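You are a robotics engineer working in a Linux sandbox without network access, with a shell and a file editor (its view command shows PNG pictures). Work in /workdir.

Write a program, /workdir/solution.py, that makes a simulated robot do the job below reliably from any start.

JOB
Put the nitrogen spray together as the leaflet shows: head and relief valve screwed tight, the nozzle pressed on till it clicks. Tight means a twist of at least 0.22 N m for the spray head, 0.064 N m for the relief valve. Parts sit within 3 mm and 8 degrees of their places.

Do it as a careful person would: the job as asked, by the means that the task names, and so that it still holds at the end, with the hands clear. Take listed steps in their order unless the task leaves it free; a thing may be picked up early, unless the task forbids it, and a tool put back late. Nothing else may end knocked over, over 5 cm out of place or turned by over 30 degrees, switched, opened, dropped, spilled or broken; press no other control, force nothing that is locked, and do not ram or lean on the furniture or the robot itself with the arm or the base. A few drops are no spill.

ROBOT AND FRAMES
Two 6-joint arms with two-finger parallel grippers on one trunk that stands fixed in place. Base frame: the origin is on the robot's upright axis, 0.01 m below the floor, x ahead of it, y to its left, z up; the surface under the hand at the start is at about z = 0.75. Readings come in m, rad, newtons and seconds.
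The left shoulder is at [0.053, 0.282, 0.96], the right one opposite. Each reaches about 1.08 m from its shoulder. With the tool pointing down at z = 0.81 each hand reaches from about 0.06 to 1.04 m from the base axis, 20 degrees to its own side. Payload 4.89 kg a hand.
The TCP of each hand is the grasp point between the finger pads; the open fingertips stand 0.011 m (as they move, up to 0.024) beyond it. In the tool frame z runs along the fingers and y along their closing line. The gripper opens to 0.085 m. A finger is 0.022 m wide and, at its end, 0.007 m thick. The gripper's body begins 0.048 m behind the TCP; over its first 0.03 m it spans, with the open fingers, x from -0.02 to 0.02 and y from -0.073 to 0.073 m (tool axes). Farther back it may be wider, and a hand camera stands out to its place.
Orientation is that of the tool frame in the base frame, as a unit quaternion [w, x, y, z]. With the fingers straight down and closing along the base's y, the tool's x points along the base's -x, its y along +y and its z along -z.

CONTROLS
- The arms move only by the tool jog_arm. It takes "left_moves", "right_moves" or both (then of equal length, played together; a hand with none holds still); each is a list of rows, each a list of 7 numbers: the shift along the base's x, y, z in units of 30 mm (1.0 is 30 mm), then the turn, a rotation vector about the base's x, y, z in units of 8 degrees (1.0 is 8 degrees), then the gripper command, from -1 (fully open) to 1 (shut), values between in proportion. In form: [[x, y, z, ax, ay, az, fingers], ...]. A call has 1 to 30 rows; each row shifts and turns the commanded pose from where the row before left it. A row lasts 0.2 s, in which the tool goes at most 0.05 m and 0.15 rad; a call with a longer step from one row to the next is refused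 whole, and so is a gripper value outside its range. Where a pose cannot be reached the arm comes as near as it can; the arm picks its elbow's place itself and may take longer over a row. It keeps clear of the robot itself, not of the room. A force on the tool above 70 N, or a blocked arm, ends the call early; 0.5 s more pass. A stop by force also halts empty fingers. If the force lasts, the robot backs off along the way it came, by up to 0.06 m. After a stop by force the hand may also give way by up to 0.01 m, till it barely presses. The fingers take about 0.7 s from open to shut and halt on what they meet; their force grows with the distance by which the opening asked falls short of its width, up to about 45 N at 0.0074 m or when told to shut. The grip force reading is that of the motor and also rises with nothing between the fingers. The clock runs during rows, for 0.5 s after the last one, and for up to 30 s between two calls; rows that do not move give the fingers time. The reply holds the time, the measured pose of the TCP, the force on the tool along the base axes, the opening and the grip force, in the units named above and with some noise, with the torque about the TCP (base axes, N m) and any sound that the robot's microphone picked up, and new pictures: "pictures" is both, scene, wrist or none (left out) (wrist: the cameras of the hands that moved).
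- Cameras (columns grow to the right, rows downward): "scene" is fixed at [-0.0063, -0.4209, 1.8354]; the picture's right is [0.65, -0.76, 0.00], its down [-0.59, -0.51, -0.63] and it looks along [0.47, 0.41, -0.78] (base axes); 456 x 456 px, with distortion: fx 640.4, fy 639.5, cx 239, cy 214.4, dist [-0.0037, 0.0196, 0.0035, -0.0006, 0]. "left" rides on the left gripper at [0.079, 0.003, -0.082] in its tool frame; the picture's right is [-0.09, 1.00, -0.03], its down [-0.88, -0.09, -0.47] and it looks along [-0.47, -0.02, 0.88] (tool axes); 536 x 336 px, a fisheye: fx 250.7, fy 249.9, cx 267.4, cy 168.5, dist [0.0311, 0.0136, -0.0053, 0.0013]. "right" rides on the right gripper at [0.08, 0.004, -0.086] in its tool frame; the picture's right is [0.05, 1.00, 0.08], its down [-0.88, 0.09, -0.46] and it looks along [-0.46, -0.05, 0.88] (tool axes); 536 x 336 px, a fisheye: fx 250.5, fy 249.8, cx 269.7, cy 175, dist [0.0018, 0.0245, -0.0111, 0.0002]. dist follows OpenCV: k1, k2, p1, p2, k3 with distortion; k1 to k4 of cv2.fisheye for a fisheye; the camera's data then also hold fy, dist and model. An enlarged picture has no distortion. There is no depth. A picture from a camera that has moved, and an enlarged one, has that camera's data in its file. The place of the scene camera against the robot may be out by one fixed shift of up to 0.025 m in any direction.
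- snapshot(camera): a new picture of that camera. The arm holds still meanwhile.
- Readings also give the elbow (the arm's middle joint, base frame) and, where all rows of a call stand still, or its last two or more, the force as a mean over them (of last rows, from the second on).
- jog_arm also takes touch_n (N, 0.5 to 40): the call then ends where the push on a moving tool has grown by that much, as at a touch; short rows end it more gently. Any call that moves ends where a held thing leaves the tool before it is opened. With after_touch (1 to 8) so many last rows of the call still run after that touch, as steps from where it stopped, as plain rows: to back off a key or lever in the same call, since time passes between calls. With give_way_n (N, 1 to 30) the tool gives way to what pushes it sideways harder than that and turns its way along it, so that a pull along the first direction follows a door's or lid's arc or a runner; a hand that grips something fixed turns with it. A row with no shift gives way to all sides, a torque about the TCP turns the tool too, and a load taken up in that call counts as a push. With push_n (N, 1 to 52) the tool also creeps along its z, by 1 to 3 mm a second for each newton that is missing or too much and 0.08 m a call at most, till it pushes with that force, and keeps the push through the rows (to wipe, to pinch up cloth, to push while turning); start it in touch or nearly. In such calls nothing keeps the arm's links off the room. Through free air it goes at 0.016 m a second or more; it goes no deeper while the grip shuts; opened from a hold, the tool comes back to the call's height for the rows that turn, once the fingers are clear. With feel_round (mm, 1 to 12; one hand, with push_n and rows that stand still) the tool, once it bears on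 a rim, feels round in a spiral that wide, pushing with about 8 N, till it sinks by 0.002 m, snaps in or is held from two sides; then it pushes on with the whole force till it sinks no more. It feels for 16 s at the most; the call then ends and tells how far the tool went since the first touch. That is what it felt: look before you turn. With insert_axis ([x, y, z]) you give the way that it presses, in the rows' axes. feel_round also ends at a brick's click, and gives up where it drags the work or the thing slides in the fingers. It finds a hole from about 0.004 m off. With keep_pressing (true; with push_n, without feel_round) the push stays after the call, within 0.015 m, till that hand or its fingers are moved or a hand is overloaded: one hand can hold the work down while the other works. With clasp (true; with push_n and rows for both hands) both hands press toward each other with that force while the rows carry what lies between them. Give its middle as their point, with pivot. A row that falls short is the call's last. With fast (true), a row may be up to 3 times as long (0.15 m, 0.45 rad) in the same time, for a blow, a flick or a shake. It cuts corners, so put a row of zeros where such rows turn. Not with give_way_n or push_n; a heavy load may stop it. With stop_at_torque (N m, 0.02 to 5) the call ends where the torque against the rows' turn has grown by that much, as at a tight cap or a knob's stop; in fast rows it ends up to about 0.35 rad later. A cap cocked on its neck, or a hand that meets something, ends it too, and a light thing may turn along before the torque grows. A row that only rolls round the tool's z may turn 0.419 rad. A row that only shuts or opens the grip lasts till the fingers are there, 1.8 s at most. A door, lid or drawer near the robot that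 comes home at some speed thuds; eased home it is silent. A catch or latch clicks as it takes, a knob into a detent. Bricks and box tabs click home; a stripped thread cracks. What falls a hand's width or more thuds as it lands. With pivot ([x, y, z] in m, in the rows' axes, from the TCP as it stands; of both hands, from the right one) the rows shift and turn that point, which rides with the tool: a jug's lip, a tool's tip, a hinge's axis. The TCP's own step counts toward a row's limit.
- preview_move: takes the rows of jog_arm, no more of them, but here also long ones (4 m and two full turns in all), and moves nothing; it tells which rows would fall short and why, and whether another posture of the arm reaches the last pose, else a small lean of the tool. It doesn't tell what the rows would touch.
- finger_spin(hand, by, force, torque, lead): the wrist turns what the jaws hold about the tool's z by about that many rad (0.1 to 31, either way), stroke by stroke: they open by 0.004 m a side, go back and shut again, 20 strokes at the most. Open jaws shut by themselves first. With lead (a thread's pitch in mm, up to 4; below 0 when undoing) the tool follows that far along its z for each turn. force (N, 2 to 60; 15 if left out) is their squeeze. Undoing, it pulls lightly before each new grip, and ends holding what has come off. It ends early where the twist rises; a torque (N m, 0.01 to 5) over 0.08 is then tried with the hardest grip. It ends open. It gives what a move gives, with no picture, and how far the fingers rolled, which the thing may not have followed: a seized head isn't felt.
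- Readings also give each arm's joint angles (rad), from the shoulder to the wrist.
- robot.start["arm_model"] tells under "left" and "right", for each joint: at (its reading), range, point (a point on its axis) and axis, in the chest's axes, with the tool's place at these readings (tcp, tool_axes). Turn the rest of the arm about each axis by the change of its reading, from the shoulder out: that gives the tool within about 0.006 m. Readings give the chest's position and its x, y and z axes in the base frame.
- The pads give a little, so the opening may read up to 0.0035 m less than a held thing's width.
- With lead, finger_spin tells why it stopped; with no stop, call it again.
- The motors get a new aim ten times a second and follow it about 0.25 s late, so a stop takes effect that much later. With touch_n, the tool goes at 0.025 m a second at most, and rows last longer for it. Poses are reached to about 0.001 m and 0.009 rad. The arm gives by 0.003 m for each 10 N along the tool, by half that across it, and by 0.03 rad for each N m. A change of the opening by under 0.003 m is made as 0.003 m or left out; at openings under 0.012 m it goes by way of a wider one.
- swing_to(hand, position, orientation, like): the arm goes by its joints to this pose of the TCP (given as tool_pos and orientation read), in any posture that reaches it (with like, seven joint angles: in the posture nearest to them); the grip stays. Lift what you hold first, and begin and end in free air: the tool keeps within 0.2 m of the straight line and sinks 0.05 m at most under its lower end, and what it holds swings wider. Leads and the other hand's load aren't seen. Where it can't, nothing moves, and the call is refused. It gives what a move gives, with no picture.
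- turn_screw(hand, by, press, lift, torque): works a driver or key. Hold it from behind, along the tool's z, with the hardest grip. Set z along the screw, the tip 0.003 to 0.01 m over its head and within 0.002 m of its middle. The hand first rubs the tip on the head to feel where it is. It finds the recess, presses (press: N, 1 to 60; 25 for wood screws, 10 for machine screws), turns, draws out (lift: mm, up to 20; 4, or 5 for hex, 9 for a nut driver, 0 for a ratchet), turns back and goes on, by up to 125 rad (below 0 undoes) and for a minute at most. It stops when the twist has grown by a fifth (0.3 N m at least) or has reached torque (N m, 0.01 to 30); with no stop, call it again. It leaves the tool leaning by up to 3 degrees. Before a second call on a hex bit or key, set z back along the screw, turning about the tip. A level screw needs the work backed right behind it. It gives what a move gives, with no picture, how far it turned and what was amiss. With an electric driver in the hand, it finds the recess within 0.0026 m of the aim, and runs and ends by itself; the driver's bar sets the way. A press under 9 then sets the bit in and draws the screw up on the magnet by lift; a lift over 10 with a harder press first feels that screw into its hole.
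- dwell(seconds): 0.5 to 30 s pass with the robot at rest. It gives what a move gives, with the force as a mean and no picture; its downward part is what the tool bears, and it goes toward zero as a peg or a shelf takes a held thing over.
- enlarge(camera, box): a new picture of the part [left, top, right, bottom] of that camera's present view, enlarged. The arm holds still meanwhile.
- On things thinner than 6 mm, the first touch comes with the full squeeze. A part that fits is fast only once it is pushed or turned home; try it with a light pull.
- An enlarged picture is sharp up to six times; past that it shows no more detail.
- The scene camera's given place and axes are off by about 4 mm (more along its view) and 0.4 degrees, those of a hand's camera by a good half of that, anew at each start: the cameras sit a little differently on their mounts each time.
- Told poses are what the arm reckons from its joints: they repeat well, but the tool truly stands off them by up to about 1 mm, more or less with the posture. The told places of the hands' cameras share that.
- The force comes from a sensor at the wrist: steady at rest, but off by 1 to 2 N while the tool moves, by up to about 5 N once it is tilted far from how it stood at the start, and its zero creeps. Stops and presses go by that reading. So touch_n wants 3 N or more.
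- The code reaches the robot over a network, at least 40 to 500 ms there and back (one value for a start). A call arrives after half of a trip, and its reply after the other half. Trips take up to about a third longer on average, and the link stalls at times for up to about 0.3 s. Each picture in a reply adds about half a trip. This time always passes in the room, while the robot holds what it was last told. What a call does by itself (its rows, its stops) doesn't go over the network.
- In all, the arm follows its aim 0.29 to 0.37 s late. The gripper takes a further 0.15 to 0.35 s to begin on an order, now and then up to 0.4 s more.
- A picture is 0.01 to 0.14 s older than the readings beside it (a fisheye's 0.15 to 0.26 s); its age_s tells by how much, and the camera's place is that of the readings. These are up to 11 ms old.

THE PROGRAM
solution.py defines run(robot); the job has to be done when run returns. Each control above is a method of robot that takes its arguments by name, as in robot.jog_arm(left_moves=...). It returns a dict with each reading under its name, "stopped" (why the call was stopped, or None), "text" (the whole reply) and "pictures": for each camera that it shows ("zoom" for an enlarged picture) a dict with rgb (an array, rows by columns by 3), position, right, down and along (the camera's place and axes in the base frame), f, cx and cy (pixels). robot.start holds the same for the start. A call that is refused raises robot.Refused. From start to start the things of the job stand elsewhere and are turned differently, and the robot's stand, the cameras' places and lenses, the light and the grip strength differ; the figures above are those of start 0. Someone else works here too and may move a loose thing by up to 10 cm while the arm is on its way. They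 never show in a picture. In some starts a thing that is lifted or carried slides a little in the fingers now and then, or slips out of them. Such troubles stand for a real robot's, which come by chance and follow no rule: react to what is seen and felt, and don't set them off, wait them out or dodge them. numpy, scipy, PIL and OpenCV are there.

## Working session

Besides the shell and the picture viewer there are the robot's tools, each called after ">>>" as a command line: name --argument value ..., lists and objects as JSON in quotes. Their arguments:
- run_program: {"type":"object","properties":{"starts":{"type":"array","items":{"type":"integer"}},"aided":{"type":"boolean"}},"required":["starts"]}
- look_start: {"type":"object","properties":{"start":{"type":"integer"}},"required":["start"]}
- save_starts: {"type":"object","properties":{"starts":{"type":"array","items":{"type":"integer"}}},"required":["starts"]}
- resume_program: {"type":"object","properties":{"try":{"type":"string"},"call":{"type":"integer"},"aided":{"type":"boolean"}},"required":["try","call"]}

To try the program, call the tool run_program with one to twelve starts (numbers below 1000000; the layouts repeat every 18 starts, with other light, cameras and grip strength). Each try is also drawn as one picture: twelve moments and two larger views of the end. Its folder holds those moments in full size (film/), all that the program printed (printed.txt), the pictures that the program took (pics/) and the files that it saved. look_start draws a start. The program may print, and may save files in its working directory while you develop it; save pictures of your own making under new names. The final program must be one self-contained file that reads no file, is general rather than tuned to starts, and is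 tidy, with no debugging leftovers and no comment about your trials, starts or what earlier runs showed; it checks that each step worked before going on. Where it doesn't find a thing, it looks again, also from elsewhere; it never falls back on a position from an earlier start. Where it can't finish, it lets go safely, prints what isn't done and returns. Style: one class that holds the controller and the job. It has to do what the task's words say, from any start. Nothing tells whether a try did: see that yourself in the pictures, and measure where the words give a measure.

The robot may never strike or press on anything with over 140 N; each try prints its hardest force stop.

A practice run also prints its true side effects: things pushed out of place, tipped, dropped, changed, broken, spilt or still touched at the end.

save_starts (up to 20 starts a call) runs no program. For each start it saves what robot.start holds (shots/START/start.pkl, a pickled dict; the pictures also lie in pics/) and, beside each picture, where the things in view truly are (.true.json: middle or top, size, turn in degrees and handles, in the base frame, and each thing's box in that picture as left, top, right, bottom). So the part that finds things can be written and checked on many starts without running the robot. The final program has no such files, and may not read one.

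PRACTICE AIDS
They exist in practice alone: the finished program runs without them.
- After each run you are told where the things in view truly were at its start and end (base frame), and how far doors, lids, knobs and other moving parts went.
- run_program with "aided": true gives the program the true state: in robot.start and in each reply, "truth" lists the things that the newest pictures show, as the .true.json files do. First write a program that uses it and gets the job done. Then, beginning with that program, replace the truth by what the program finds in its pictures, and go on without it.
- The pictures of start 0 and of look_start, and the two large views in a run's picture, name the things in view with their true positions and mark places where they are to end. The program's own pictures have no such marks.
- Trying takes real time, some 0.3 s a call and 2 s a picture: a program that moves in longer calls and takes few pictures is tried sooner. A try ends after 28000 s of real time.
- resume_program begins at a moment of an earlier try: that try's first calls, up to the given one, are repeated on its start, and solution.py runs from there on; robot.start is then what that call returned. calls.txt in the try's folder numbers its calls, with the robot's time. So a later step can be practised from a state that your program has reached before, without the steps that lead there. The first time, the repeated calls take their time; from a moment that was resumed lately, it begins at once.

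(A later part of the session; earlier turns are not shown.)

>>> run_program --starts '[48,49,50,51,52,53,64,65,78,79,80,81]' --aided true

```text
start 48: the program ran to its end; ended at 1371 s after 674 calls; force stops 0; side effects: cryo head was turned back after it was tightened; picture: runs/064_start48/film.png
truly, at the start (base frame, m): sealing ring middle [0.687, 0.194, 0.756], turned 82.0 degrees; dip tube middle [0.784, 0.05, 0.754], turned -131.0 degrees; spray head middle [0.725, -0.156, 0.772], turned -6.0 degrees; relief valve middle [0.585, 0.057, 0.749], turned 167.0 degrees; spray nozzle middle [0.536, -0.121, 0.742], turned 130.0 degrees; spray canister middle [0.671, 0.057, 0.803], turned -102.0 degrees; nitrogen spray board middle [0.708, 0.05, 0.79], turned -102.0 degrees; red lead middle [0.52, -0.44, 0.741]
truly, at the end (base frame, m): sealing ring middle [0.675, 0.057, 0.847], turned 66.0 degrees; dip tube middle [0.676, 0.055, 0.822], turned 81.0 degrees; spray head middle [0.673, 0.059, 0.876], turned 46.0 degrees; relief valve middle [0.665, 0.044, 0.904], turned 81.0 degrees; spray nozzle middle [0.698, 0.079, 0.916], turned 46.0 degrees; red plug middle [0.521, -0.548, 0.745], turned 125.0 degrees; blue plug middle [0.577, -0.611, 0.745], turned -1.0 degrees; red plug middle [0.478, -0.539, 0.745], turned 115.0 degrees; blue plug middle [0.615, -0.617, 0.745], turned -24.0 degrees; blue lead middle [0.637, -0.518, 0.741]; red lead middle [0.52, -0.44, 0.741]; yellow plug middle [0.735, 0.654, 0.745], turned -155.0 degrees
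The ring is in place.
The tube is in place.
The head is in place.
The valve is in place.
The nozzle is in place.

start 49: the program ran to its end; ended at 1107 s after 509 calls; force stops 0; side effects: cryo head was turned back after it was tightened; picture: runs/064_start49/film.png
truly, at the start (base frame, m): sealing ring middle [0.802, -0.196, 0.767], turned -96.0 degrees; dip tube middle [0.691, -0.05, 0.766], turned 164.0 degrees; spray head middle [0.694, -0.132, 0.783], turned 161.0 degrees; relief valve middle [0.875, -0.143, 0.757], turned -29.0 degrees; spray nozzle middle [0.799, 0.035, 0.761], turned -57.0 degrees; nitrogen spray leaflet middle [0.487, -0.098, 0.881], turned 84.0 degrees; black lead middle [0.758, -0.569, 0.752]; black plug middle [0.694, -0.651, 0.756], turned -24.0 degrees; spray canister middle [0.795, -0.057, 0.815], turned 89.0 degrees; nitrogen spray board middle [0.756, -0.057, 0.802], turned 89.0 degrees; yellow lead middle [0.865, -0.586, 0.752]
truly, at the end (base frame, m): sealing ring middle [0.798, -0.056, 0.86], turned -107.0 degrees; dip tube middle [0.8, -0.055, 0.834], turned -121.0 degrees; spray head middle [0.797, -0.051, 0.889], turned 31.0 degrees; relief valve middle [0.784, -0.064, 0.917], turned -120.0 degrees; spray nozzle middle [0.827, -0.038, 0.929], turned 32.0 degrees; blue plug middle [0.694, 0.546, 0.756], turned 58.0 degrees; black plug middle [0.694, -0.651, 0.756], turned -24.0 degrees; black lead middle [0.758, -0.569, 0.752]; blue plug middle [0.764, 0.608, 0.756], turned -144.0 degrees; blue lead middle [0.793, 0.495, 0.752]
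The ring is in place.
The tube is in place.
The head is in place.
The valve is in place.
The nozzle is in place.

start 50: the program ran to its end; ended at 1109 s after 550 calls; force stops 0; side effects: cryo head was turned back after it was tightened; picture: runs/064_start50/film.png
truly, at the start (base frame, m): sealing ring middle [0.747, 0.026, 0.76], turned -97.0 degrees; dip tube middle [0.886, -0.048, 0.759], turned -4.0 degrees; spray head middle [0.824, 0.126, 0.776], turned 2.0 degrees; relief valve middle [0.791, -0.021, 0.758], turned 157.0 degrees; spray nozzle middle [0.679, -0.138, 0.747], turned -44.0 degrees; spray canister middle [0.772, -0.11, 0.806], turned -81.0 degrees; yellow lead middle [0.55, 0.434, 0.745]; black plug middle [0.666, 0.46, 0.749], turned -135.0 degrees; black lead middle [0.775, 0.427, 0.745]; yellow plug middle [0.632, 0.52, 0.749], turned -31.0 degrees; yellow plug middle [0.597, 0.529, 0.749], turned -50.0 degrees; nitrogen spray board middle [0.808, -0.104, 0.794], turned -81.0 degrees; black plug middle [0.747, 0.54, 0.749], turned 171.0 degrees
truly, at the end (base frame, m): sealing ring middle [0.779, -0.101, 0.85], turned 95.0 degrees; dip tube middle [0.779, -0.101, 0.825], turned 7.0 degrees; spray head middle [0.783, -0.104, 0.878], turned -130.0 degrees; relief valve middle [0.79, -0.088, 0.906], turned 169.0 degrees; spray nozzle middle [0.759, -0.124, 0.918], turned -131.0 degrees; yellow plug middle [0.597, 0.529, 0.749], turned -50.0 degrees; yellow plug middle [0.632, 0.52, 0.749], turned -31.0 degrees; yellow lead middle [0.55, 0.434, 0.745]; black plug middle [0.666, 0.46, 0.749], turned -135.0 degrees; red lead middle [0.725, -0.601, 0.745]; black plug middle [0.747, 0.54, 0.749], turned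 171.0 degrees; red plug middle [0.755, -0.694, 0.749], turned -136.0 degrees
The ring is in place.
The tube is in place.
The head is in place.
The valve is in place.
The nozzle is in place.

start 51: the program ran to its end; ended at 1208 s after 524 calls; force stops 0; side effects: cryo head was turned back after it was tightened; picture: runs/064_start51/film.png
truly, at the start (base frame, m): sealing ring middle [0.788, -0.126, 0.761], turned -98.0 degrees; dip tube middle [0.685, -0.033, 0.784], turned 70.0 degrees; spray head middle [0.675, 0.003, 0.777], turned 2.0 degrees; relief valve middle [0.819, 0.116, 0.759], turned 21.0 degrees; spray nozzle middle [0.878, -0.084, 0.748], turned 100.0 degrees; nitrogen spray leaflet middle [0.498, -0.065, 0.871], turned 95.0 degrees; spray canister middle [0.779, 0.012, 0.808], turned 89.0 degrees; black lead middle [0.725, -0.498, 0.747]; nitrogen spray board middle [0.742, 0.013, 0.795], turned 89.0 degrees
truly, at the end (base frame, m): sealing ring middle [0.791, 0.011, 0.852], turned 137.0 degrees; dip tube middle [0.79, 0.011, 0.827], turned -74.0 degrees; spray head middle [0.794, 0.014, 0.88], turned -60.0 degrees; relief valve middle [0.781, 0.026, 0.908], turned -45.0 degrees; spray nozzle middle [0.806, -0.016, 0.919], turned -60.0 degrees; blue plug middle [0.688, 0.615, 0.75], turned 10.0 degrees; black plug middle [0.718, -0.608, 0.75], turned -13.0 degrees; black lead middle [0.725, -0.498, 0.747]; black plug middle [0.741, -0.594, 0.75], turned -170.0 degrees; blue lead middle [0.764, 0.537, 0.747]; blue plug middle [0.767, 0.655, 0.75], turned -160.0 degrees; yellow plug middle [0.796, -0.62, 0.75], turned -6.0 degrees
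The ring is in place.
The tube is in place.
The head is in place.
The valve is in place.
The nozzle is in place.

start 52: the program ran to its end; ended at 1327 s after 616 calls; force stops 0; side effects: cryo head was turned back after it was tightened; picture: runs/064_start52/film.png
truly, at the start (base frame, m): sealing ring middle [0.699, 0.091, 0.758], turned -77.0 degrees; dip tube middle [0.828, 0.129, 0.757], turned -154.0 degrees; spray head middle [0.82, 0.003, 0.774], turned -17.0 degrees; relief valve middle [0.697, 0.182, 0.756], turned -114.0 degrees; spray nozzle middle [0.692, -0.184, 0.748], turned 110.0 degrees; yellow lead middle [0.557, 0.405, 0.743]; spray canister middle [0.743, -0.041, 0.805], turned -76.0 degrees; black lead middle [0.701, 0.492, 0.745]; black plug middle [0.631, 0.535, 0.747], turned -102.0 degrees; yellow plug middle [0.559, 0.518, 0.747], turned 143.0 degrees; yellow plug middle [0.509, 0.513, 0.747], turned 34.0 degrees; black plug middle [0.624, 0.575, 0.748], turned -12.0 degrees; nitrogen spray board middle [0.779, -0.032, 0.792], turned -76.0 degrees
truly, at the end (base frame, m): sealing ring middle [0.752, -0.037, 0.849], turned -104.0 degrees; dip tube middle [0.751, -0.038, 0.824], turned 60.0 degrees; spray head middle [0.748, -0.034, 0.877], turned 27.0 degrees; relief valve middle [0.735, -0.045, 0.905], turned 122.0 degrees; spray nozzle middle [0.778, -0.024, 0.917], turned 27.0 degrees; yellow plug middle [0.559, 0.518, 0.747], turned 143.0 degrees; yellow plug middle [0.509, 0.513, 0.747], turned 34.0 degrees; black plug middle [0.624, 0.575, 0.748], turned -12.0 degrees; black plug middle [0.631, 0.535, 0.747], turned -102.0 degrees; yellow lead middle [0.557, 0.405, 0.743]; black lead middle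 [0.701, 0.492, 0.745]; red lead middle [0.765, -0.583, 0.743]
The ring is in place.
The tube is in place.
The head is in place.
The valve is in place.
The nozzle is in place.

start 53: the program ran to its end; ended at 1131 s after 542 calls; force stops 0; side effects: cryo head was turned back after it was tightened; picture: runs/064_start53/film.png
truly, at the start (base frame, m): sealing ring middle [0.819, -0.188, 0.755], turned -96.0 degrees; dip tube middle [0.65, -0.173, 0.746], turned -44.0 degrees; spray head middle [0.71, 0.01, 0.772], turned -8.0 degrees; relief valve middle [0.915, 0.053, 0.746], turned -83.0 degrees; spray nozzle middle [0.781, 0.021, 0.749], turned 63.0 degrees; nitrogen spray leaflet middle [0.506, -0.07, 0.869], turned 87.0 degrees; black lead middle [0.745, -0.586, 0.74]; black plug middle [0.675, -0.667, 0.743], turned -46.0 degrees
truly, at the end (base frame, m): sealing ring middle [0.821, -0.04, 0.848], turned -159.0 degrees; dip tube middle [0.821, -0.04, 0.823], turned 161.0 degrees; spray head middle [0.816, -0.04, 0.878], turned 92.0 degrees; relief valve middle [0.821, -0.057, 0.906], turned -52.0 degrees; spray nozzle middle [0.82, -0.008, 0.918], turned 91.0 degrees; black plug middle [0.675, -0.667, 0.743], turned -46.0 degrees; black lead middle [0.745, -0.586, 0.74]; black plug middle [0.731, -0.693, 0.743], turned -35.0 degrees
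The ring is in place.
The tube is in place.
The head is in place.
The valve is in place.
The nozzle is in place.

start 64: the program ran to its end; ended at 1024 s after 497 calls; force stops 0; side effects: cryo head was turned back after it was tightened; picture: runs/064_start64/film.png
truly, at the start (base frame, m): sealing ring middle [0.81, -0.178, 0.766], turned 97.0 degrees; dip tube middle [0.646, -0.122, 0.762], turned 49.0 degrees; spray head middle [0.667, -0.045, 0.783], turned -161.0 degrees; relief valve middle [0.824, 0.176, 0.764], turned -22.0 degrees; spray nozzle middle [0.876, 0.018, 0.752], turned 176.0 degrees; black lead middle [0.762, -0.541, 0.751]; blue lead middle [0.732, 0.497, 0.754]; red lead middle [0.781, 0.481, 0.751]; nitrogen spray leaflet middle [0.485, -0.063, 0.874], turned 94.0 degrees; blue plug middle [0.663, 0.551, 0.754], turned -158.0 degrees; black plug middle [0.738, -0.656, 0.755], turned -6.0 degrees; black plug middle [0.812, -0.629, 0.755], turned 3.0 degrees; yellow lead middle [0.884, -0.562, 0.751]; blue plug middle [0.679, 0.596, 0.754], turned -150.0 degrees; red plug middle [0.749, 0.584, 0.755], turned -43.0 degrees; spray canister middle [0.782, -0.039, 0.814], turned 95.0 degrees
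truly, at the end (base frame, m): sealing ring middle [0.79, -0.034, 0.86], turned 92.0 degrees; dip tube middle [0.789, -0.035, 0.834], turned -5.0 degrees; spray head middle [0.793, -0.031, 0.889], turned -47.0 degrees; relief valve middle [0.777, -0.022, 0.917], turned 107.0 degrees; spray nozzle middle [0.811, -0.058, 0.93], turned -47.0 degrees; blue plug middle [0.663, 0.551, 0.754], turned -158.0 degrees; blue plug middle [0.679, 0.596, 0.754], turned -150.0 degrees; blue lead middle [0.732, 0.497, 0.754]; red plug middle [0.749, 0.584, 0.755], turned -43.0 degrees; black plug middle [0.738, -0.656, 0.755], turned -6.0 degrees; black lead middle [0.762, -0.541, 0.751]; red plug middle [0.793, 0.588, 0.755], turned -46.0 degrees; red lead middle [0.781, 0.481, 0.751]
The ring is in place.
The tube is in place.
The head is in place.
The valve is in place.
The nozzle is in place.

start 65: the program ran to its end; ended at 1330 s after 631 calls; force stops 0; side effects: cryo head was turned back after it was tightened; picture: runs/064_start65/film.png
truly, at the start (base frame, m): sealing ring middle [0.733, -0.243, 0.751], turned -102.0 degrees; dip tube middle [0.553, -0.11, 0.743], turned 155.0 degrees; spray head middle [0.638, 0.048, 0.769], turned 45.0 degrees; relief valve middle [0.839, 0.032, 0.742], turned 66.0 degrees; spray nozzle middle [0.716, 0.024, 0.745], turned 55.0 degrees; nitrogen spray leaflet middle [0.429, -0.069, 0.864], turned 88.0 degrees; spray canister middle [0.739, -0.097, 0.801], turned 83.0 degrees; nitrogen spray board middle [0.699, -0.092, 0.788], turned 83.0 degrees; blue lead middle [0.752, 0.466, 0.736]
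truly, at the end (base frame, m): sealing ring middle [0.75, -0.089, 0.848], turned -111.0 degrees; dip tube middle [0.748, -0.089, 0.822], turned 26.0 degrees; spray head middle [0.753, -0.086, 0.878], turned -54.0 degrees; relief valve middle [0.738, -0.074, 0.908], turned 76.0 degrees; spray nozzle middle [0.768, -0.116, 0.92], turned -56.0 degrees; black lead middle [0.56, -0.646, 0.736]; black plug middle [0.67, -0.645, 0.739], turned 62.0 degrees; black plug middle [0.628, -0.737, 0.739], turned -3.0 degrees; blue lead middle [0.752, 0.466, 0.736]; blue plug middle [0.78, 0.569, 0.739], turned 160.0 degrees; yellow lead middle [0.759, -0.646, 0.736]
The ring is in place.
The tube is in place.
The head is in place.
The valve is in place.
The nozzle is in place.

start 78: the program ran to its end; ended at 1225 s after 585 calls; force stops 0; side effects: none; picture: runs/064_start78/film.png
truly, at the start (base frame, m): sealing ring middle [0.649, 0.136, 0.763], turned 104.0 degrees; dip tube middle [0.828, 0.028, 0.758], turned -30.0 degrees; spray head middle [0.768, 0.101, 0.78], turned -56.0 degrees; relief valve middle [0.706, -0.052, 0.762], turned 159.0 degrees; spray nozzle middle [0.615, -0.172, 0.75], turned -141.0 degrees; spray canister middle [0.692, 0.003, 0.81], turned -77.0 degrees; yellow lead middle [0.472, 0.469, 0.749]; nitrogen spray board middle [0.728, 0.012, 0.797], turned -77.0 degrees
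truly, at the end (base frame, m): sealing ring middle [0.704, -0.002, 0.854], turned 98.0 degrees; dip tube middle [0.702, -0.002, 0.829], turned -177.0 degrees; spray head middle [0.707, -0.006, 0.882], turned -131.0 degrees; relief valve middle [0.714, 0.01, 0.91], turned -56.0 degrees; spray nozzle middle [0.683, -0.026, 0.922], turned -131.0 degrees; yellow plug middle [0.491, 0.574, 0.753], turned 13.0 degrees; black plug middle [0.53, 0.606, 0.753], turned -146.0 degrees; black lead middle [0.624, 0.554, 0.749]; black plug middle [0.57, 0.644, 0.753], turned -129.0 degrees; yellow plug middle [0.435, 0.589, 0.753], turned 124.0 degrees; yellow lead middle [0.472, 0.469, 0.749]; red lead middle [0.764, -0.511, 0.749]; red plug middle [0.767, -0.619, 0.753], turned 130.0 degrees
The ring is in place.
The tube is in place.
The head is in place.
The valve is in place.
The nozzle is in place.

start 79: the program ran to its end; ended at 1244 s after 582 calls; force stops 0; side effects: cryo head was turned back after it was tightened; picture: runs/064_start79/film.png
truly, at the start (base frame, m): sealing ring middle [0.784, -0.191, 0.751], turned -78.0 degrees; dip tube middle [0.687, -0.105, 0.751], turned -128.0 degrees; spray head middle [0.651, 0.12, 0.769], turned -106.0 degrees; relief valve middle [0.86, -0.029, 0.742], turned 106.0 degrees; spray nozzle middle [0.768, 0.08, 0.745], turned -84.0 degrees; blue lead middle [0.679, 0.502, 0.736]; red lead middle [0.777, 0.474, 0.736]; nitrogen spray leaflet middle [0.475, 0.025, 0.866], turned 91.0 degrees
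truly, at the end (base frame, m): sealing ring middle [0.778, -0.04, 0.848], turned -69.0 degrees; dip tube middle [0.777, -0.039, 0.822], turned -6.0 degrees; spray head middle [0.776, -0.044, 0.879], turned 168.0 degrees; relief valve middle [0.795, -0.043, 0.908], turned -57.0 degrees; spray nozzle middle [0.745, -0.032, 0.921], turned 169.0 degrees; blue plug middle [0.639, 0.599, 0.74], turned -173.0 degrees; blue lead middle [0.679, 0.502, 0.736]; blue plug middle [0.713, 0.616, 0.74], turned -166.0 degrees; red plug middle [0.748, 0.578, 0.74], turned -35.0 degrees; black plug middle [0.717, -0.687, 0.74], turned -41.0 degrees
The ring is in place.
The tube is in place.
The head is in place.
The valve is in place.
The nozzle is in place.

start 80: the program ran to its end; ended at 1019 s after 526 calls; force stops 0; side effects: cryo head was turned back after it was tightened; picture: runs/064_start80/film.png
truly, at the start (base frame, m): sealing ring middle [0.774, 0.039, 0.761], turned -77.0 degrees; dip tube middle [0.64, 0.372, 0.76], turned 115.0 degrees; spray head middle [0.635, 0.303, 0.778], turned 172.0 degrees; relief valve middle [0.731, 0.303, 0.759], turned -123.0 degrees; spray nozzle middle [0.718, 0.248, 0.755], turned 172.0 degrees; nitrogen spray leaflet middle [0.473, 0.092, 0.874], turned 96.0 degrees; blue lead middle [0.592, 0.653, 0.745]; spray canister middle [0.74, 0.179, 0.811], turned 99.0 degrees; nitrogen spray board middle [0.701, 0.172, 0.797], turned 99.0 degrees; blue plug middle [0.638, 0.749, 0.749], turned -42.0 degrees; blue plug middle [0.588, 0.763, 0.749], turned -172.0 degrees; red lead middle [0.737, 0.728, 0.745]
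truly, at the end (base frame, m): sealing ring middle [0.753, 0.183, 0.857], turned -73.0 degrees; dip tube middle [0.753, 0.182, 0.831], turned -66.0 degrees; spray head middle [0.758, 0.179, 0.888], turned -129.0 degrees; relief valve middle [0.765, 0.196, 0.917], turned 26.0 degrees; spray nozzle middle [0.733, 0.157, 0.93], turned -129.0 degrees; blue lead middle [0.592, 0.653, 0.745]; blue plug middle [0.588, 0.763, 0.749], turned -172.0 degrees; blue plug middle [0.638, 0.749, 0.749], turned -42.0 degrees
The ring is in place.
The tube is in place.
The head is in place.
The valve is in place.
The nozzle is in place.

start 81: the program ran to its end; ended at 1143 s after 555 calls; force stops 0; side effects: cryo head was turned back after it was tightened; picture: runs/064_start81/film.png
truly, at the start (base frame, m): sealing ring middle [0.658, 0.146, 0.758], turned -50.0 degrees; dip tube middle [0.858, -0.066, 0.753], turned -109.0 degrees; spray head middle [0.77, 0.05, 0.775], turned -16.0 degrees; relief valve middle [0.578, 0.061, 0.749], turned 93.0 degrees; spray nozzle middle [0.693, -0.162, 0.752], turned 81.0 degrees; spray canister middle [0.697, 0.014, 0.806], turned -78.0 degrees; black lead middle [0.619, 0.526, 0.743]; yellow lead middle [0.516, 0.492, 0.744]
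truly, at the end (base frame, m): sealing ring middle [0.705, 0.012, 0.85], turned -84.0 degrees; dip tube middle [0.703, 0.013, 0.825], turned 32.0 degrees; spray head middle [0.707, 0.016, 0.879], turned -47.0 degrees; relief valve middle [0.692, 0.025, 0.907], turned -115.0 degrees; spray nozzle middle [0.725, -0.01, 0.919], turned -47.0 degrees; yellow plug middle [0.526, 0.569, 0.747], turned -175.0 degrees; yellow plug middle [0.516, 0.616, 0.747], turned -15.0 degrees; black plug middle [0.575, 0.622, 0.747], turned 170.0 degrees; yellow lead middle [0.516, 0.492, 0.744]; black lead middle [0.619, 0.526, 0.743]; black plug middle [0.618, 0.632, 0.747], turned 171.0 degrees; red plug middle [0.762, -0.609, 0.747], turned 127.0 degrees; red lead middle [0.761, -0.502, 0.743]
The ring is in place.
The tube is in place.
The head is in place.
The valve is in place.
The nozzle is in place.
```

```bash
cd /workdir; for d in runs/064_start*; do echo "== $d  $(grep -o 'TRUE canister [^|]*' $d/log.txt | grep -o 'yaw [-0-9.]*' | tr '\n' ' ')"; grep 'tighten\|UNDO\|STOP\|TEXT' $d/log.txt | grep -v 'heard: snap' | sed 's/ F \[.*//; s/stopped in row//; s/; the commanded.*//' | cut -c12-170; done
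```

```text
== runs/064_start48  yaw -102.0 yaw -115.0 yaw -119.0 yaw -119.0 
STOP  8 (right hand): the held thing left the tool
TEXT ['heard: thud']
STOP  7 (right hand): the held thing left the tool
  tighten (True, True) zero 0.045 -1 38 46 40 49 64 60 80 89 86 104 18deg
  tighten (np.True_, False) zero 0.050 0 5 7 8 7 9 8 9 10 10 11 9 10 24deg
  tighten (True, True) zero 0.045 0 10 12 13 6deg
UNDO valve 12 12 12 12 (6) 12 12 14 12 (12) [0.2 -0.2 -0.4]
UNDO head 24 9 -8 -22 (1) -27 -20 33 31 (2) 27 25 19 16 (7) 13 10 6 7 (12) 6 6 9 7 (18) [0.6 -0.3 -8.9]
== runs/064_start49  yaw 89.0 yaw 86.0 yaw 84.0 yaw 84.0 
  tighten (True, True) zero 0.012 -1 60 65 83 103 6deg
  tighten (True, True) zero 0.007 0 8 10 11 11 11 10 11 19 16deg
UNDO valve 6 12 13 12 (4) 11 10 13 9 (10) [-0.3 0.3 0.0]
UNDO head -12 -7 -23 -19 (1) 16 26 33 26 (3) 18 17 13 12 (9) 8 9 8 8 (15) 9 8 7 7 (21) [0.8 0.7 -8.9]
== runs/064_start50  yaw -81.0 yaw -89.0 yaw -99.0 yaw -97.0 
  tighten (True, True) zero 0.005 2 30 44 52 52 84 88 96 12deg
  tighten (np.True_, False) zero 0.007 0 4 7 4 3 5 7 9 7 8 10 12 9 23deg
  tighten (True, True) zero 0.010 -1 8 8 10 10 8 4 4 3 7 7 8 14 24deg
UNDO valve 11 11 14 12 (6) 14 8 11 10 (13) [-0.2 0.2 0.2]
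UNDO head 14 14 16 32 (0) 28 29 18 18 (6) 14 10 8 6 (11) 6 6 6 8 (17) 6 6 6 6 (23) [1.6 0.5 -4.5]
== runs/064_start51  yaw 89.0 yaw 75.0 yaw 71.0 yaw 71.0 
  tighten (True, True) zero 0.015 2 26 38 55 50 48 56 55 76 55 17deg
  tighten (np.True_, False) zero 0.007 -2 5 4 7 7 6 5 7 6 8 5 5 10 24deg
  tighten (True, True) zero -0.003 0 11 11 9 11 12 9deg
UNDO valve 13 15 12 12 (7) 12 10 10 10 (14) [0.1 0.0 0.0]
UNDO head 21 29 24 19 (4) 16 13 11 10 (9) 6 6 5 6 (15) 6 6 5 7 (20) 7 7 6 8 (26) [1.3 -0.5 -9.0]
== runs/064_start52  yaw -76.0 yaw -80.0 yaw -84.0 yaw -84.0 
  tighten (True, True) zero 0.005 -8 42 64 76 96 6deg
  tighten (np.True_, False) zero 0.010 -1 6 5 8 8 8 5 8 4 6 9 8 10 24deg
  tighten (np.True_, False) zero 0.003 -0 9 10 6 10 6 8 3 5 10 11 8 11 24deg
  tighten (True, True) zero 0.010 0 11 14 4deg
STOP  4 (right hand): the held thing left the tool
TEXT ['heard: thud']
UNDO valve 8 2 8 8 (0) 12 12 14 12 (5) [0.5 0.5 -0.6]
UNDO head 16 19 26 17 (1) 26 28 25 17 (4) 15 13 12 10 (9) 8 6 6 7 (16) 6 8 8 7 (21) [2.3 0.7 -2.5]
== runs/064_start53  yaw 88.0 yaw 83.0 yaw 80.0 yaw 80.0 
  tighten (True, True) zero 0.007 -3 62 67 78 78 98 8deg
  tighten (True, True) zero -0.010 -1 6 8 8 8 9 12 11 10 10 12 9 16 24deg
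UNDO valve 11 12 10 12 (6) 9 12 10 10 (14) [0.2 -0.2 0.0]
UNDO head 7 -6 -15 -23 (0) -22 17 32 28 (2) 20 17 14 11 (7) 9 6 6 7 (13) 7 8 7 6 (20) [1.0 0.6 -8.8]
== runs/064_start64  yaw 95.0 yaw 79.0 yaw 76.0 yaw 76.0 
  tighten (True, True) zero -0.007 -0 3 5 11 17 27 39 53 67 84 93 95 20deg
  tighten (True, True) zero -0.008 -0 8 10 10 11 11 11 12 19 16deg
STOP  3 (left hand): the held thing left the tool
UNDO valve 13 10 12 10 (5) 7 6 8 12 (4) [0.5 -0.1 -0.6]
UNDO head 29 34 27 19 (4) 15 14 10 8 (10) 6 5 6 6 (15) 6 6 6 6 (21) 7 6 6 6 (27) [1.2 0.1 -0.8]
== runs/064_start65  yaw 83.0 yaw 71.0 yaw 59.0 yaw 60.0 
  tighten (True, True) zero 0.018 6 44 45 68 74 72 84 80 12deg
  tighten (np.True_, False) zero 0.000 -1 4 4 6 5 4 7 7 9 10 10 9 10 24deg
  tighten (True, True) zero 0.012 1 8 8 8 10 13 10 15 14deg
UNDO valve 10 10 11 10 (6) 11 4 8 7 (13) [0.2 -0.1 0.1]
UNDO head 17 31 26 27 (1) 31 23 18 16 (6) 12 9 6 5 (11) 6 6 5 6 (17) 6 7 7 5 (23) [0.8 0.8 -8.1]
== runs/064_start78  yaw -77.0 yaw -99.0 yaw -105.0 yaw -105.0 
  tighten (np.True_, False) zero 0.007 -2 13 28 32 42 51 72 61 33 38 61 48 57 23deg
  tighten (True, True) zero -0.002 0 38 41 62 78 80 93 102 12deg
  tighten (np.True_, False) zero 0.008 -2 8 9 10 10 11 11 12 12 9 8 8 8 24deg
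  tighten (True, True) zero 0.025 1 8 12 12 20 8deg
UNDO valve 11 9 11 10 (7) 12 10 9 7 (13) [0.3 -0.5 0.0]
UNDO head 23 37 47 43 (0) 36 40 40 55 (1) 54 49 41 46 (1) 46 36 42 42 (2) 43 42 36 31 (6) [2.3 -2.1 -3.8]
== runs/064_start79  yaw 94.0 yaw 86.0 yaw 80.0 yaw 80.0 
STOP  6 (right hand): the held thing left the tool
STOP  6 (right hand): the held thing left the tool
  tighten (True, True) zero 0.043 11 65 66 87 96 6deg
  tighten (np.True_, False) zero 0.020 -3 9 9 10 9 9 11 11 11 12 11 12 5 24deg
  tighten (True, True) zero 0.033 4 12 12 9 12 10 14 11deg
UNDO valve 12 11 8 12 (6) 11 12 10 8 (14) [0.5 0.4 0.0]
UNDO head 28 22 20 20 (4) 16 11 10 8 (9) 6 6 6 6 (16) 8 6 8 6 (22) 8 8 6 6 (28) [1.6 0.4 -9.3]
== runs/064_start80  yaw 99.0 yaw 91.0 yaw 86.0 yaw 86.0 
  tighten (True, True) zero 0.010 -1 57 66 86 47 65 62 93 12deg
  tighten (True, True) zero 0.013 1 4 4 5 6 6 10 6 7 11 19 20deg
UNDO valve 13 10 11 13 (8) 11 10 10 8 (16) [0.1 -0.2 0.0]
UNDO head 35 26 25 19 (5) 16 11 10 7 (11) 5 7 7 6 (16) 6 6 -1 7 (22) 7 7 5 6 (29) [1.0 -0.7 -1.0]
== runs/064_start81  yaw -78.0 yaw -85.0 yaw -89.0 yaw -88.0 
  tighten (True, True) zero -0.005 -0 57 66 80 80 76 100 10deg
  tighten (True, True) zero 0.007 1 11 9 10 12 8 25 11deg
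STOP  10 (right hand): the held thing left the tool
TEXT ['heard: thud']
UNDO valve 8 5 4 7 (0) 6 7 10 11 (2) [0.2 -0.2 -0.7]
UNDO head 28 28 28 22 (5) 20 13 10 9 (10) 6 7 7 7 (16) 5 7 7 8 (21) 7 9 6 6 (28) [0.9 -0.5 -2.3]
```

```bash
cd /workdir; grep -n 'thread=Record' dev/bak5/m0.py dev/final_047.py | cut -c1-200; for d in runs/054_start* ; do echo "== $d  $(grep -o 'TRUE canister [^|]*' $d/log.txt | grep -o 'yaw [-0-9.]*' | tr '\n' ' ')"; grep 'tighten' $d/log.txt | head -1 | sed 's/ F \[.*//' | cut -c12-170;  grep 'UNDO head' $d/log.txt | cut -c12-90; done; ls runs/064_start78; cat runs/064_start78/printed.txt; grep -v 'no route' runs/064_start78/log.txt | grep -A22 'MOUNTED head' | cut -c1-200
```

```text
dev/bak5/m0.py:248:        crown=(55, 34, 90), thread=Record(pitch=2.5, push=15, snug=0.1, final_push=45, tight=0.22, firm=0.75)),
dev/bak5/m0.py:256:        crown=(18, 6, 27), thread=Record(pitch=1, push=8, snug=0.06, final_push=11, tight=0.064, firm=0.105)),
dev/final_047.py:246:        crown=(55, 34, 90), thread=Record(pitch=2.5, push=15, snug=0.1, final_push=45, step=radians(1), tight=0.22)),
dev/final_047.py:254:        crown=(18, 6, 27), thread=Record(pitch=1, push=8, snug=0.06, final_push=11, step=radians(2), tight=0.064)),
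== runs/054_start72  yaw -95.0 yaw -97.0 yaw -99.0 yaw -99.0 
  tighten 0.792 zero -0.002 4 55 52 83 4deg
UNDO head 16 20 16 15 (4) 10 10 7 6 (10) 6 7 5 7 (16) 6 5 3 6 (21) 6 7 7 5 (27)
== runs/054_start73  yaw -87.0 yaw -94.0 yaw -98.0 yaw -96.0 
  tighten 0.780 zero -0.010 -18 56 66 59 82 6deg
UNDO head 29 23 20 17 (3) 13 11 8 7 (8) 7 6 5 5 (16) 6 4 5 7 (25) 6 6 6 6 (31) 
== runs/054_start74  yaw 92.0 yaw 85.0 yaw 82.0 yaw 82.0 
  tighten 0.850 zero 0.000 8 25 40 52 64 74 89 10deg
UNDO head 7 -13 -17 -28 (0) -20 36 30 24 (3) 17 13 13 12 (8) 7 6 6 7 (15) 7 7 6
== runs/054_start75  yaw 94.0 yaw 91.0 yaw 87.0 yaw 87.0 
  tighten 0.777 zero -0.007 -2 49 66 82 4deg
UNDO head 26 22 18 14 (5) 12 9 7 8 (11) 7 7 8 7 (17) 7 5 7 7 (23) 7 7 7 8 (29) 
== runs/054_start76  yaw 101.0 yaw 96.0 yaw 95.0 yaw 95.0 
  tighten 0.757 zero -0.007 -1 57 74 80 4deg
UNDO head 14 -6 -6 -17 (0) -4 21 25 16 (2) 14 12 11 8 (8) 6 7 6 5 (14) 7 6 7 9 
== runs/054_start77  yaw 95.0 yaw 87.0 yaw 79.0 yaw 80.0 
  tighten 0.770 zero -0.040 2 30 48 41 51 55 67 81 12deg
UNDO head 39 49 32 52 (1) 43 50 51 41 (2) 36 37 28 25 (7) 19 15 12 10 (13) 8 6 
== runs/054_start78  yaw -77.0 yaw -86.0 yaw -93.0 yaw -93.0 
  tighten 0.773 zero -0.013 -1 46 43 66 68 75 75 81 12deg
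UNDO head 21 21 23 20 (3) 22 16 13 13 (8) 9 7 5 6 (15) 5 6 6 6 (22) 7 7 6 6 (28
== runs/054_start79  yaw 94.0 yaw 81.0 yaw 76.0 yaw 76.0 
  tighten 0.815 zero 0.015 6 56 72 66 64 72 78 86 12deg
UNDO head 29 30 26 18 (4) 16 13 10 7 (10) 8 8 8 6 (16) 7 7 8 6 (22) 7 5 6 6 (28
== runs/054_start80  yaw 99.0 yaw 97.0 yaw 93.0 yaw 93.0 
  tighten 0.938 zero 0.012 4 45 71 98 4deg
UNDO head 26 23 21 18 (4) 13 12 10 6 (10) 7 6 7 7 (15) 7 8 7 8 (22) 7 7 6 7 (32
== runs/054_start81  yaw -78.0 yaw -90.0 yaw -91.0 
  tighten 0.782 zero -0.002 1 57 63 63 74 62 67 76 82 14deg
== runs/054_start82  yaw 95.0 yaw 88.0 yaw 84.0 yaw 83.0 
  tighten 0.802 zero -0.002 -6 23 35 44 59 72 84 10deg
UNDO head 25 27 21 17 (4) 16 11 8 7 (11) 4 4 5 5 (19) 5 5 5 4 (25) 4 5 5 7 (31)
== runs/054_start83  yaw 83.0 yaw 77.0 yaw 73.0 yaw 74.0 
  tighten 0.925 zero -0.005 -0 36 50 70 72 96 8deg
UNDO head 35 26 20 16 (5) 12 10 7 6 (11) 7 7 6 7 (17) 7 7 7 7 (23) 8 7 7 7 (29)
01_overview.jpg
01_overview.pkl
02_inspect_head.jpg
02_inspect_head.pkl
03_inspect_nozzle.jpg
03_inspect_nozzle.pkl
04_inspect_valve.jpg
04_inspect_valve.pkl
05_inspect_tube.jpg
05_inspect_tube.pkl
06_inspect_ring.jpg
06_inspect_ring.pkl
07_pick_ring.jpg
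07_pick_ring.pkl
08_aim_ring.jpg
08_aim_ring.pkl
09_aim_ring.jpg
09_aim_ring.pkl
10_inspect_ring.jpg
10_inspect_ring.pkl
11_pick_tube.jpg
11_pick_tube.pkl
12_inspect_tube.jpg
12_inspect_tube.pkl
13_pick_tube.jpg
13_pick_tube.pkl
14_aim_tube.jpg
14_aim_tube.pkl
15_aim_tube.jpg
15_aim_tube.pkl
16_aim_tube.jpg
16_aim_tube.pkl
17_inspect_tube.jpg
17_inspect_tube.pkl
18_pick_head.jpg
18_pick_head.pkl
19_aim_head.jpg
19_aim_head.pkl
20_aim_head.jpg
20_aim_head.pkl
21_inspect_head.jpg
21_inspect_head.pkl
22_track.jpg
22_track.pkl
23_track.jpg
23_track.pkl
24_track.jpg
24_track.pkl
25_track.jpg
25_track.pkl
26_track.jpg
26_track.pkl
27_track.jpg
27_track.pkl
28_track.jpg
28_track.pkl
29_inspect_head.jpg
29_inspect_head.pkl
30_track.jpg
30_track.pkl
31_track.jpg
31_track.pkl
32_inspect_head.jpg
32_inspect_head.pkl
33_pick_valve.jpg
33_pick_valve.pkl
34_aim_valve.jpg
34_aim_valve.pkl
35_aim_valve.jpg
35_aim_valve.pkl
36_inspect_valve.jpg
36_inspect_valve.pkl
37_track.jpg
37_track.pkl
38_track.jpg
38_track.pkl
39_track.jpg
39_track.pkl
40_track.jpg
40_track.pkl
41_track.jpg
41_track.pkl
42_track.jpg
42_track.pkl
43_inspect_valve.jpg
43_inspect_valve.pkl
44_pick_nozzle.jpg
44_pick_nozzle.pkl
45_aim_nozzle.jpg
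45_aim_nozzle.pkl
46_aim_nozzle.jpg
46_aim_nozzle.pkl
47_inspect_nozzle.jpg
47_inspect_nozzle.pkl
48_track.jpg
48_track.pkl
49_inspect_nozzle.jpg
49_inspect_nozzle.pkl
50_track.jpg
50_track.pkl
51_track.jpg
51_track.pkl
calls.txt
film
film.png
log.txt
pics
printed.txt
solution.py
state_107.pkl
state_176.pkl
state_207.pkl
state_293.pkl
state_329.pkl
state_364.pkl
state_461.pkl
state_492.pkl
state_511.pkl
The ring is in place.
The tube is in place.
The head is in place.
The valve is in place.
The nozzle is in place.
 207  475s MOUNTED head [0.0 0.0 -0.5] cpu 14
 210  481s    22_track [0.53, 0.63] [-0.9 -0.3] -0.0deg (-77.0, 0)
 215  505s   run left False 215 of 215 z 171.6 [0.8 -0.1 -1.7] F [0.3, 0.4, 15.1] T [0.07, 0.14, 0.04] w 0.0503
 219  515s    23_track [0.51, 0.62] [-0.2 0.0] 0.4deg (-78.0, 0)
 229  541s   run left False 180 of 180 z 170.4 [0.7 -0.7 -1.2] F [2.4, -2.2, 14.7] T [-0.23, -0.1, 0.06] w 0.0503
 233  551s    24_track [0.55, 0.65] [-0.4 -0.1] -0.4deg (-78.0, 0)
 238  570s   run left False 185 of 185 z 169.6 [1.0 -0.4 -1.4] F [0.1, -1.3, 15.5] T [-0.46, 0.06, 0.04] w 0.0503
 242  579s    25_track [0.52, 0.65] [-1.0 1.1] 0.5deg (-76.0, 0)
 248  599s   run left False 175 of 175 z 168.2 [1.1 -1.0 -1.0] F [-0.3, 1.0, 15.3] T [-0.47, -0.09, 0.04] w 0.0503
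 252  608s    26_track [0.55, 0.62] [-0.4 -0.3] -0.1deg (-76.0, 0)
 257  618s   run left True 25 of 185 z 167.7 [0.3 -0.1 -0.1] F [-0.3, -0.6, 0.2] T [-0.05, -0.09, -0.11] w 0.0503
 260  621s    27_track [0.57, 0.62] [-0.0 -0.2] 0.0deg (-75.0, 0)
 281  647s   tighten (np.True_, False) zero 0.007 -2 13 28 32 42 51 72 61 33 38 61 48 57 23deg F [4.0, 1.2, 51.0] [4.8 -1.9 -2.7]
 285  658s    28_track [0.21, 0.3] [0.0 0.0] 0.0deg (-91.0, 0)
 293  672s 29_inspect_head True m 0.65 alt 0.00 at [0.696 0.002 0.857] ax [ 0.   -0.01  1.  ] err [0.4 0.2 0.9] tilt 0
 293  672s MOUNTED head [0.0 0.0 -5.8] cpu 17
 296  681s    30_track [0.65, 0.72] [0.5 -0.8] 0.2deg (-91.0, 0)
 300  689s   run left True 0 of 315 z 166.2 [0.2 -0.1 0.0] F [-0.3, -0.5, 1.6] T [0.03, -0.12, -0.1] w 0.0503
 303  692s    31_track [0.53, 0.58] [0.7 -0.6] 0.1deg (-90.0, 0)
 319  712s   tighten (True, True) zero -0.002 0 38 41 62 78 80 93 102 12deg F [-4.7, 1.1, 50.7] [2.0 -0.8 -2.2]
 329  729s 32_inspect_head True m 0.64 alt 0.00 at [0.698 0.001 0.857] ax [ 0.01 -0.    1.  ] err [0.3 -0.4 0.6] tilt 0
 329  729s HOME head True [0.0 0.0 -1.5] 155.1
 329  729s   TRUE canister [0.698, 0.001, 0.81] yaw -99.0 tilt 0 [0.754, 0.866]| head [0.7, -0.003, 0.882] yaw -155.0 tilt 0 [0.856, 0.908]|
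 329  729s DONE head
 337  751s 33_pick_valve True right tilt 48 cam -0.7 open 35 m 0.76 moved [0.3 -0.6 0.0] w 0.0164 36.7
 342  764s 34_aim_valve None can [0.34, 0.65, 0.68] [1.1 0.6] -0.0 part [0.44, 0.57] [-1.3 -0.1 3.4] 19.2deg
 346  772s 35_aim_valve None can [0.4, 0.61, 0.75] [-0.2 -0.0] 1.6 part [0.58, 0.58] [1.4 0.0 0.6] 0.3deg
 355  786s   touch valve [0.2 -0.7 0.4]
 364  805s 36_inspect_valve True m 0.84 alt 0.00 at [0.715 0.008 0.902] ax [0.01 0.   1.  ] err [1.6 -0.1 -0.1] tilt 0
 364  805s MOUNTED valve [-0.2 0.2 -0.2] cpu 19
 368  818s    37_track [0.72, 0.74] [-1.1 0.4] -0.1deg (-97.0, 0)
 374  844s   run left False 330 of 330 z 190.9 [0.5 -0.2 -0.9] F [-1.9, 0.1, 7.5] T [-0.11, -0.04, 0.02] w 0.0164
 379  859s    38_track [0.73, 0.74] [0.0 -0.4] -0.3deg (-98.0, 0)
 385  883s   run left False 330 of 330 z 189.4 [0.3 -0.7 -1.2] F [-1.8, 0.4, 7.5] T [0.04, -0.03, 0.02] w 0.0164
 391  898s    39_track [0.72, 0.74] [0.4 -0.6] -0.8deg (-99.0, 0)
 397  928s   run left False 330 of 330 z 188.2 [1.0 0.1 -1.2] F [0.7, -0.2, 7.5] T [-0.03, -0.17, 0.02] w 0.0168
 402  942s    40_track [0.73, 0.73] [0.6 0.6] -2.2deg (-101.0, 0)
 408  952s   run left True 27 of 325 z 188.1 [-0.1 -0.3 -0.1] F [-0.8, -0.5, 1.6] T [0.02, -0.12, -0.05] w 0.0164
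```

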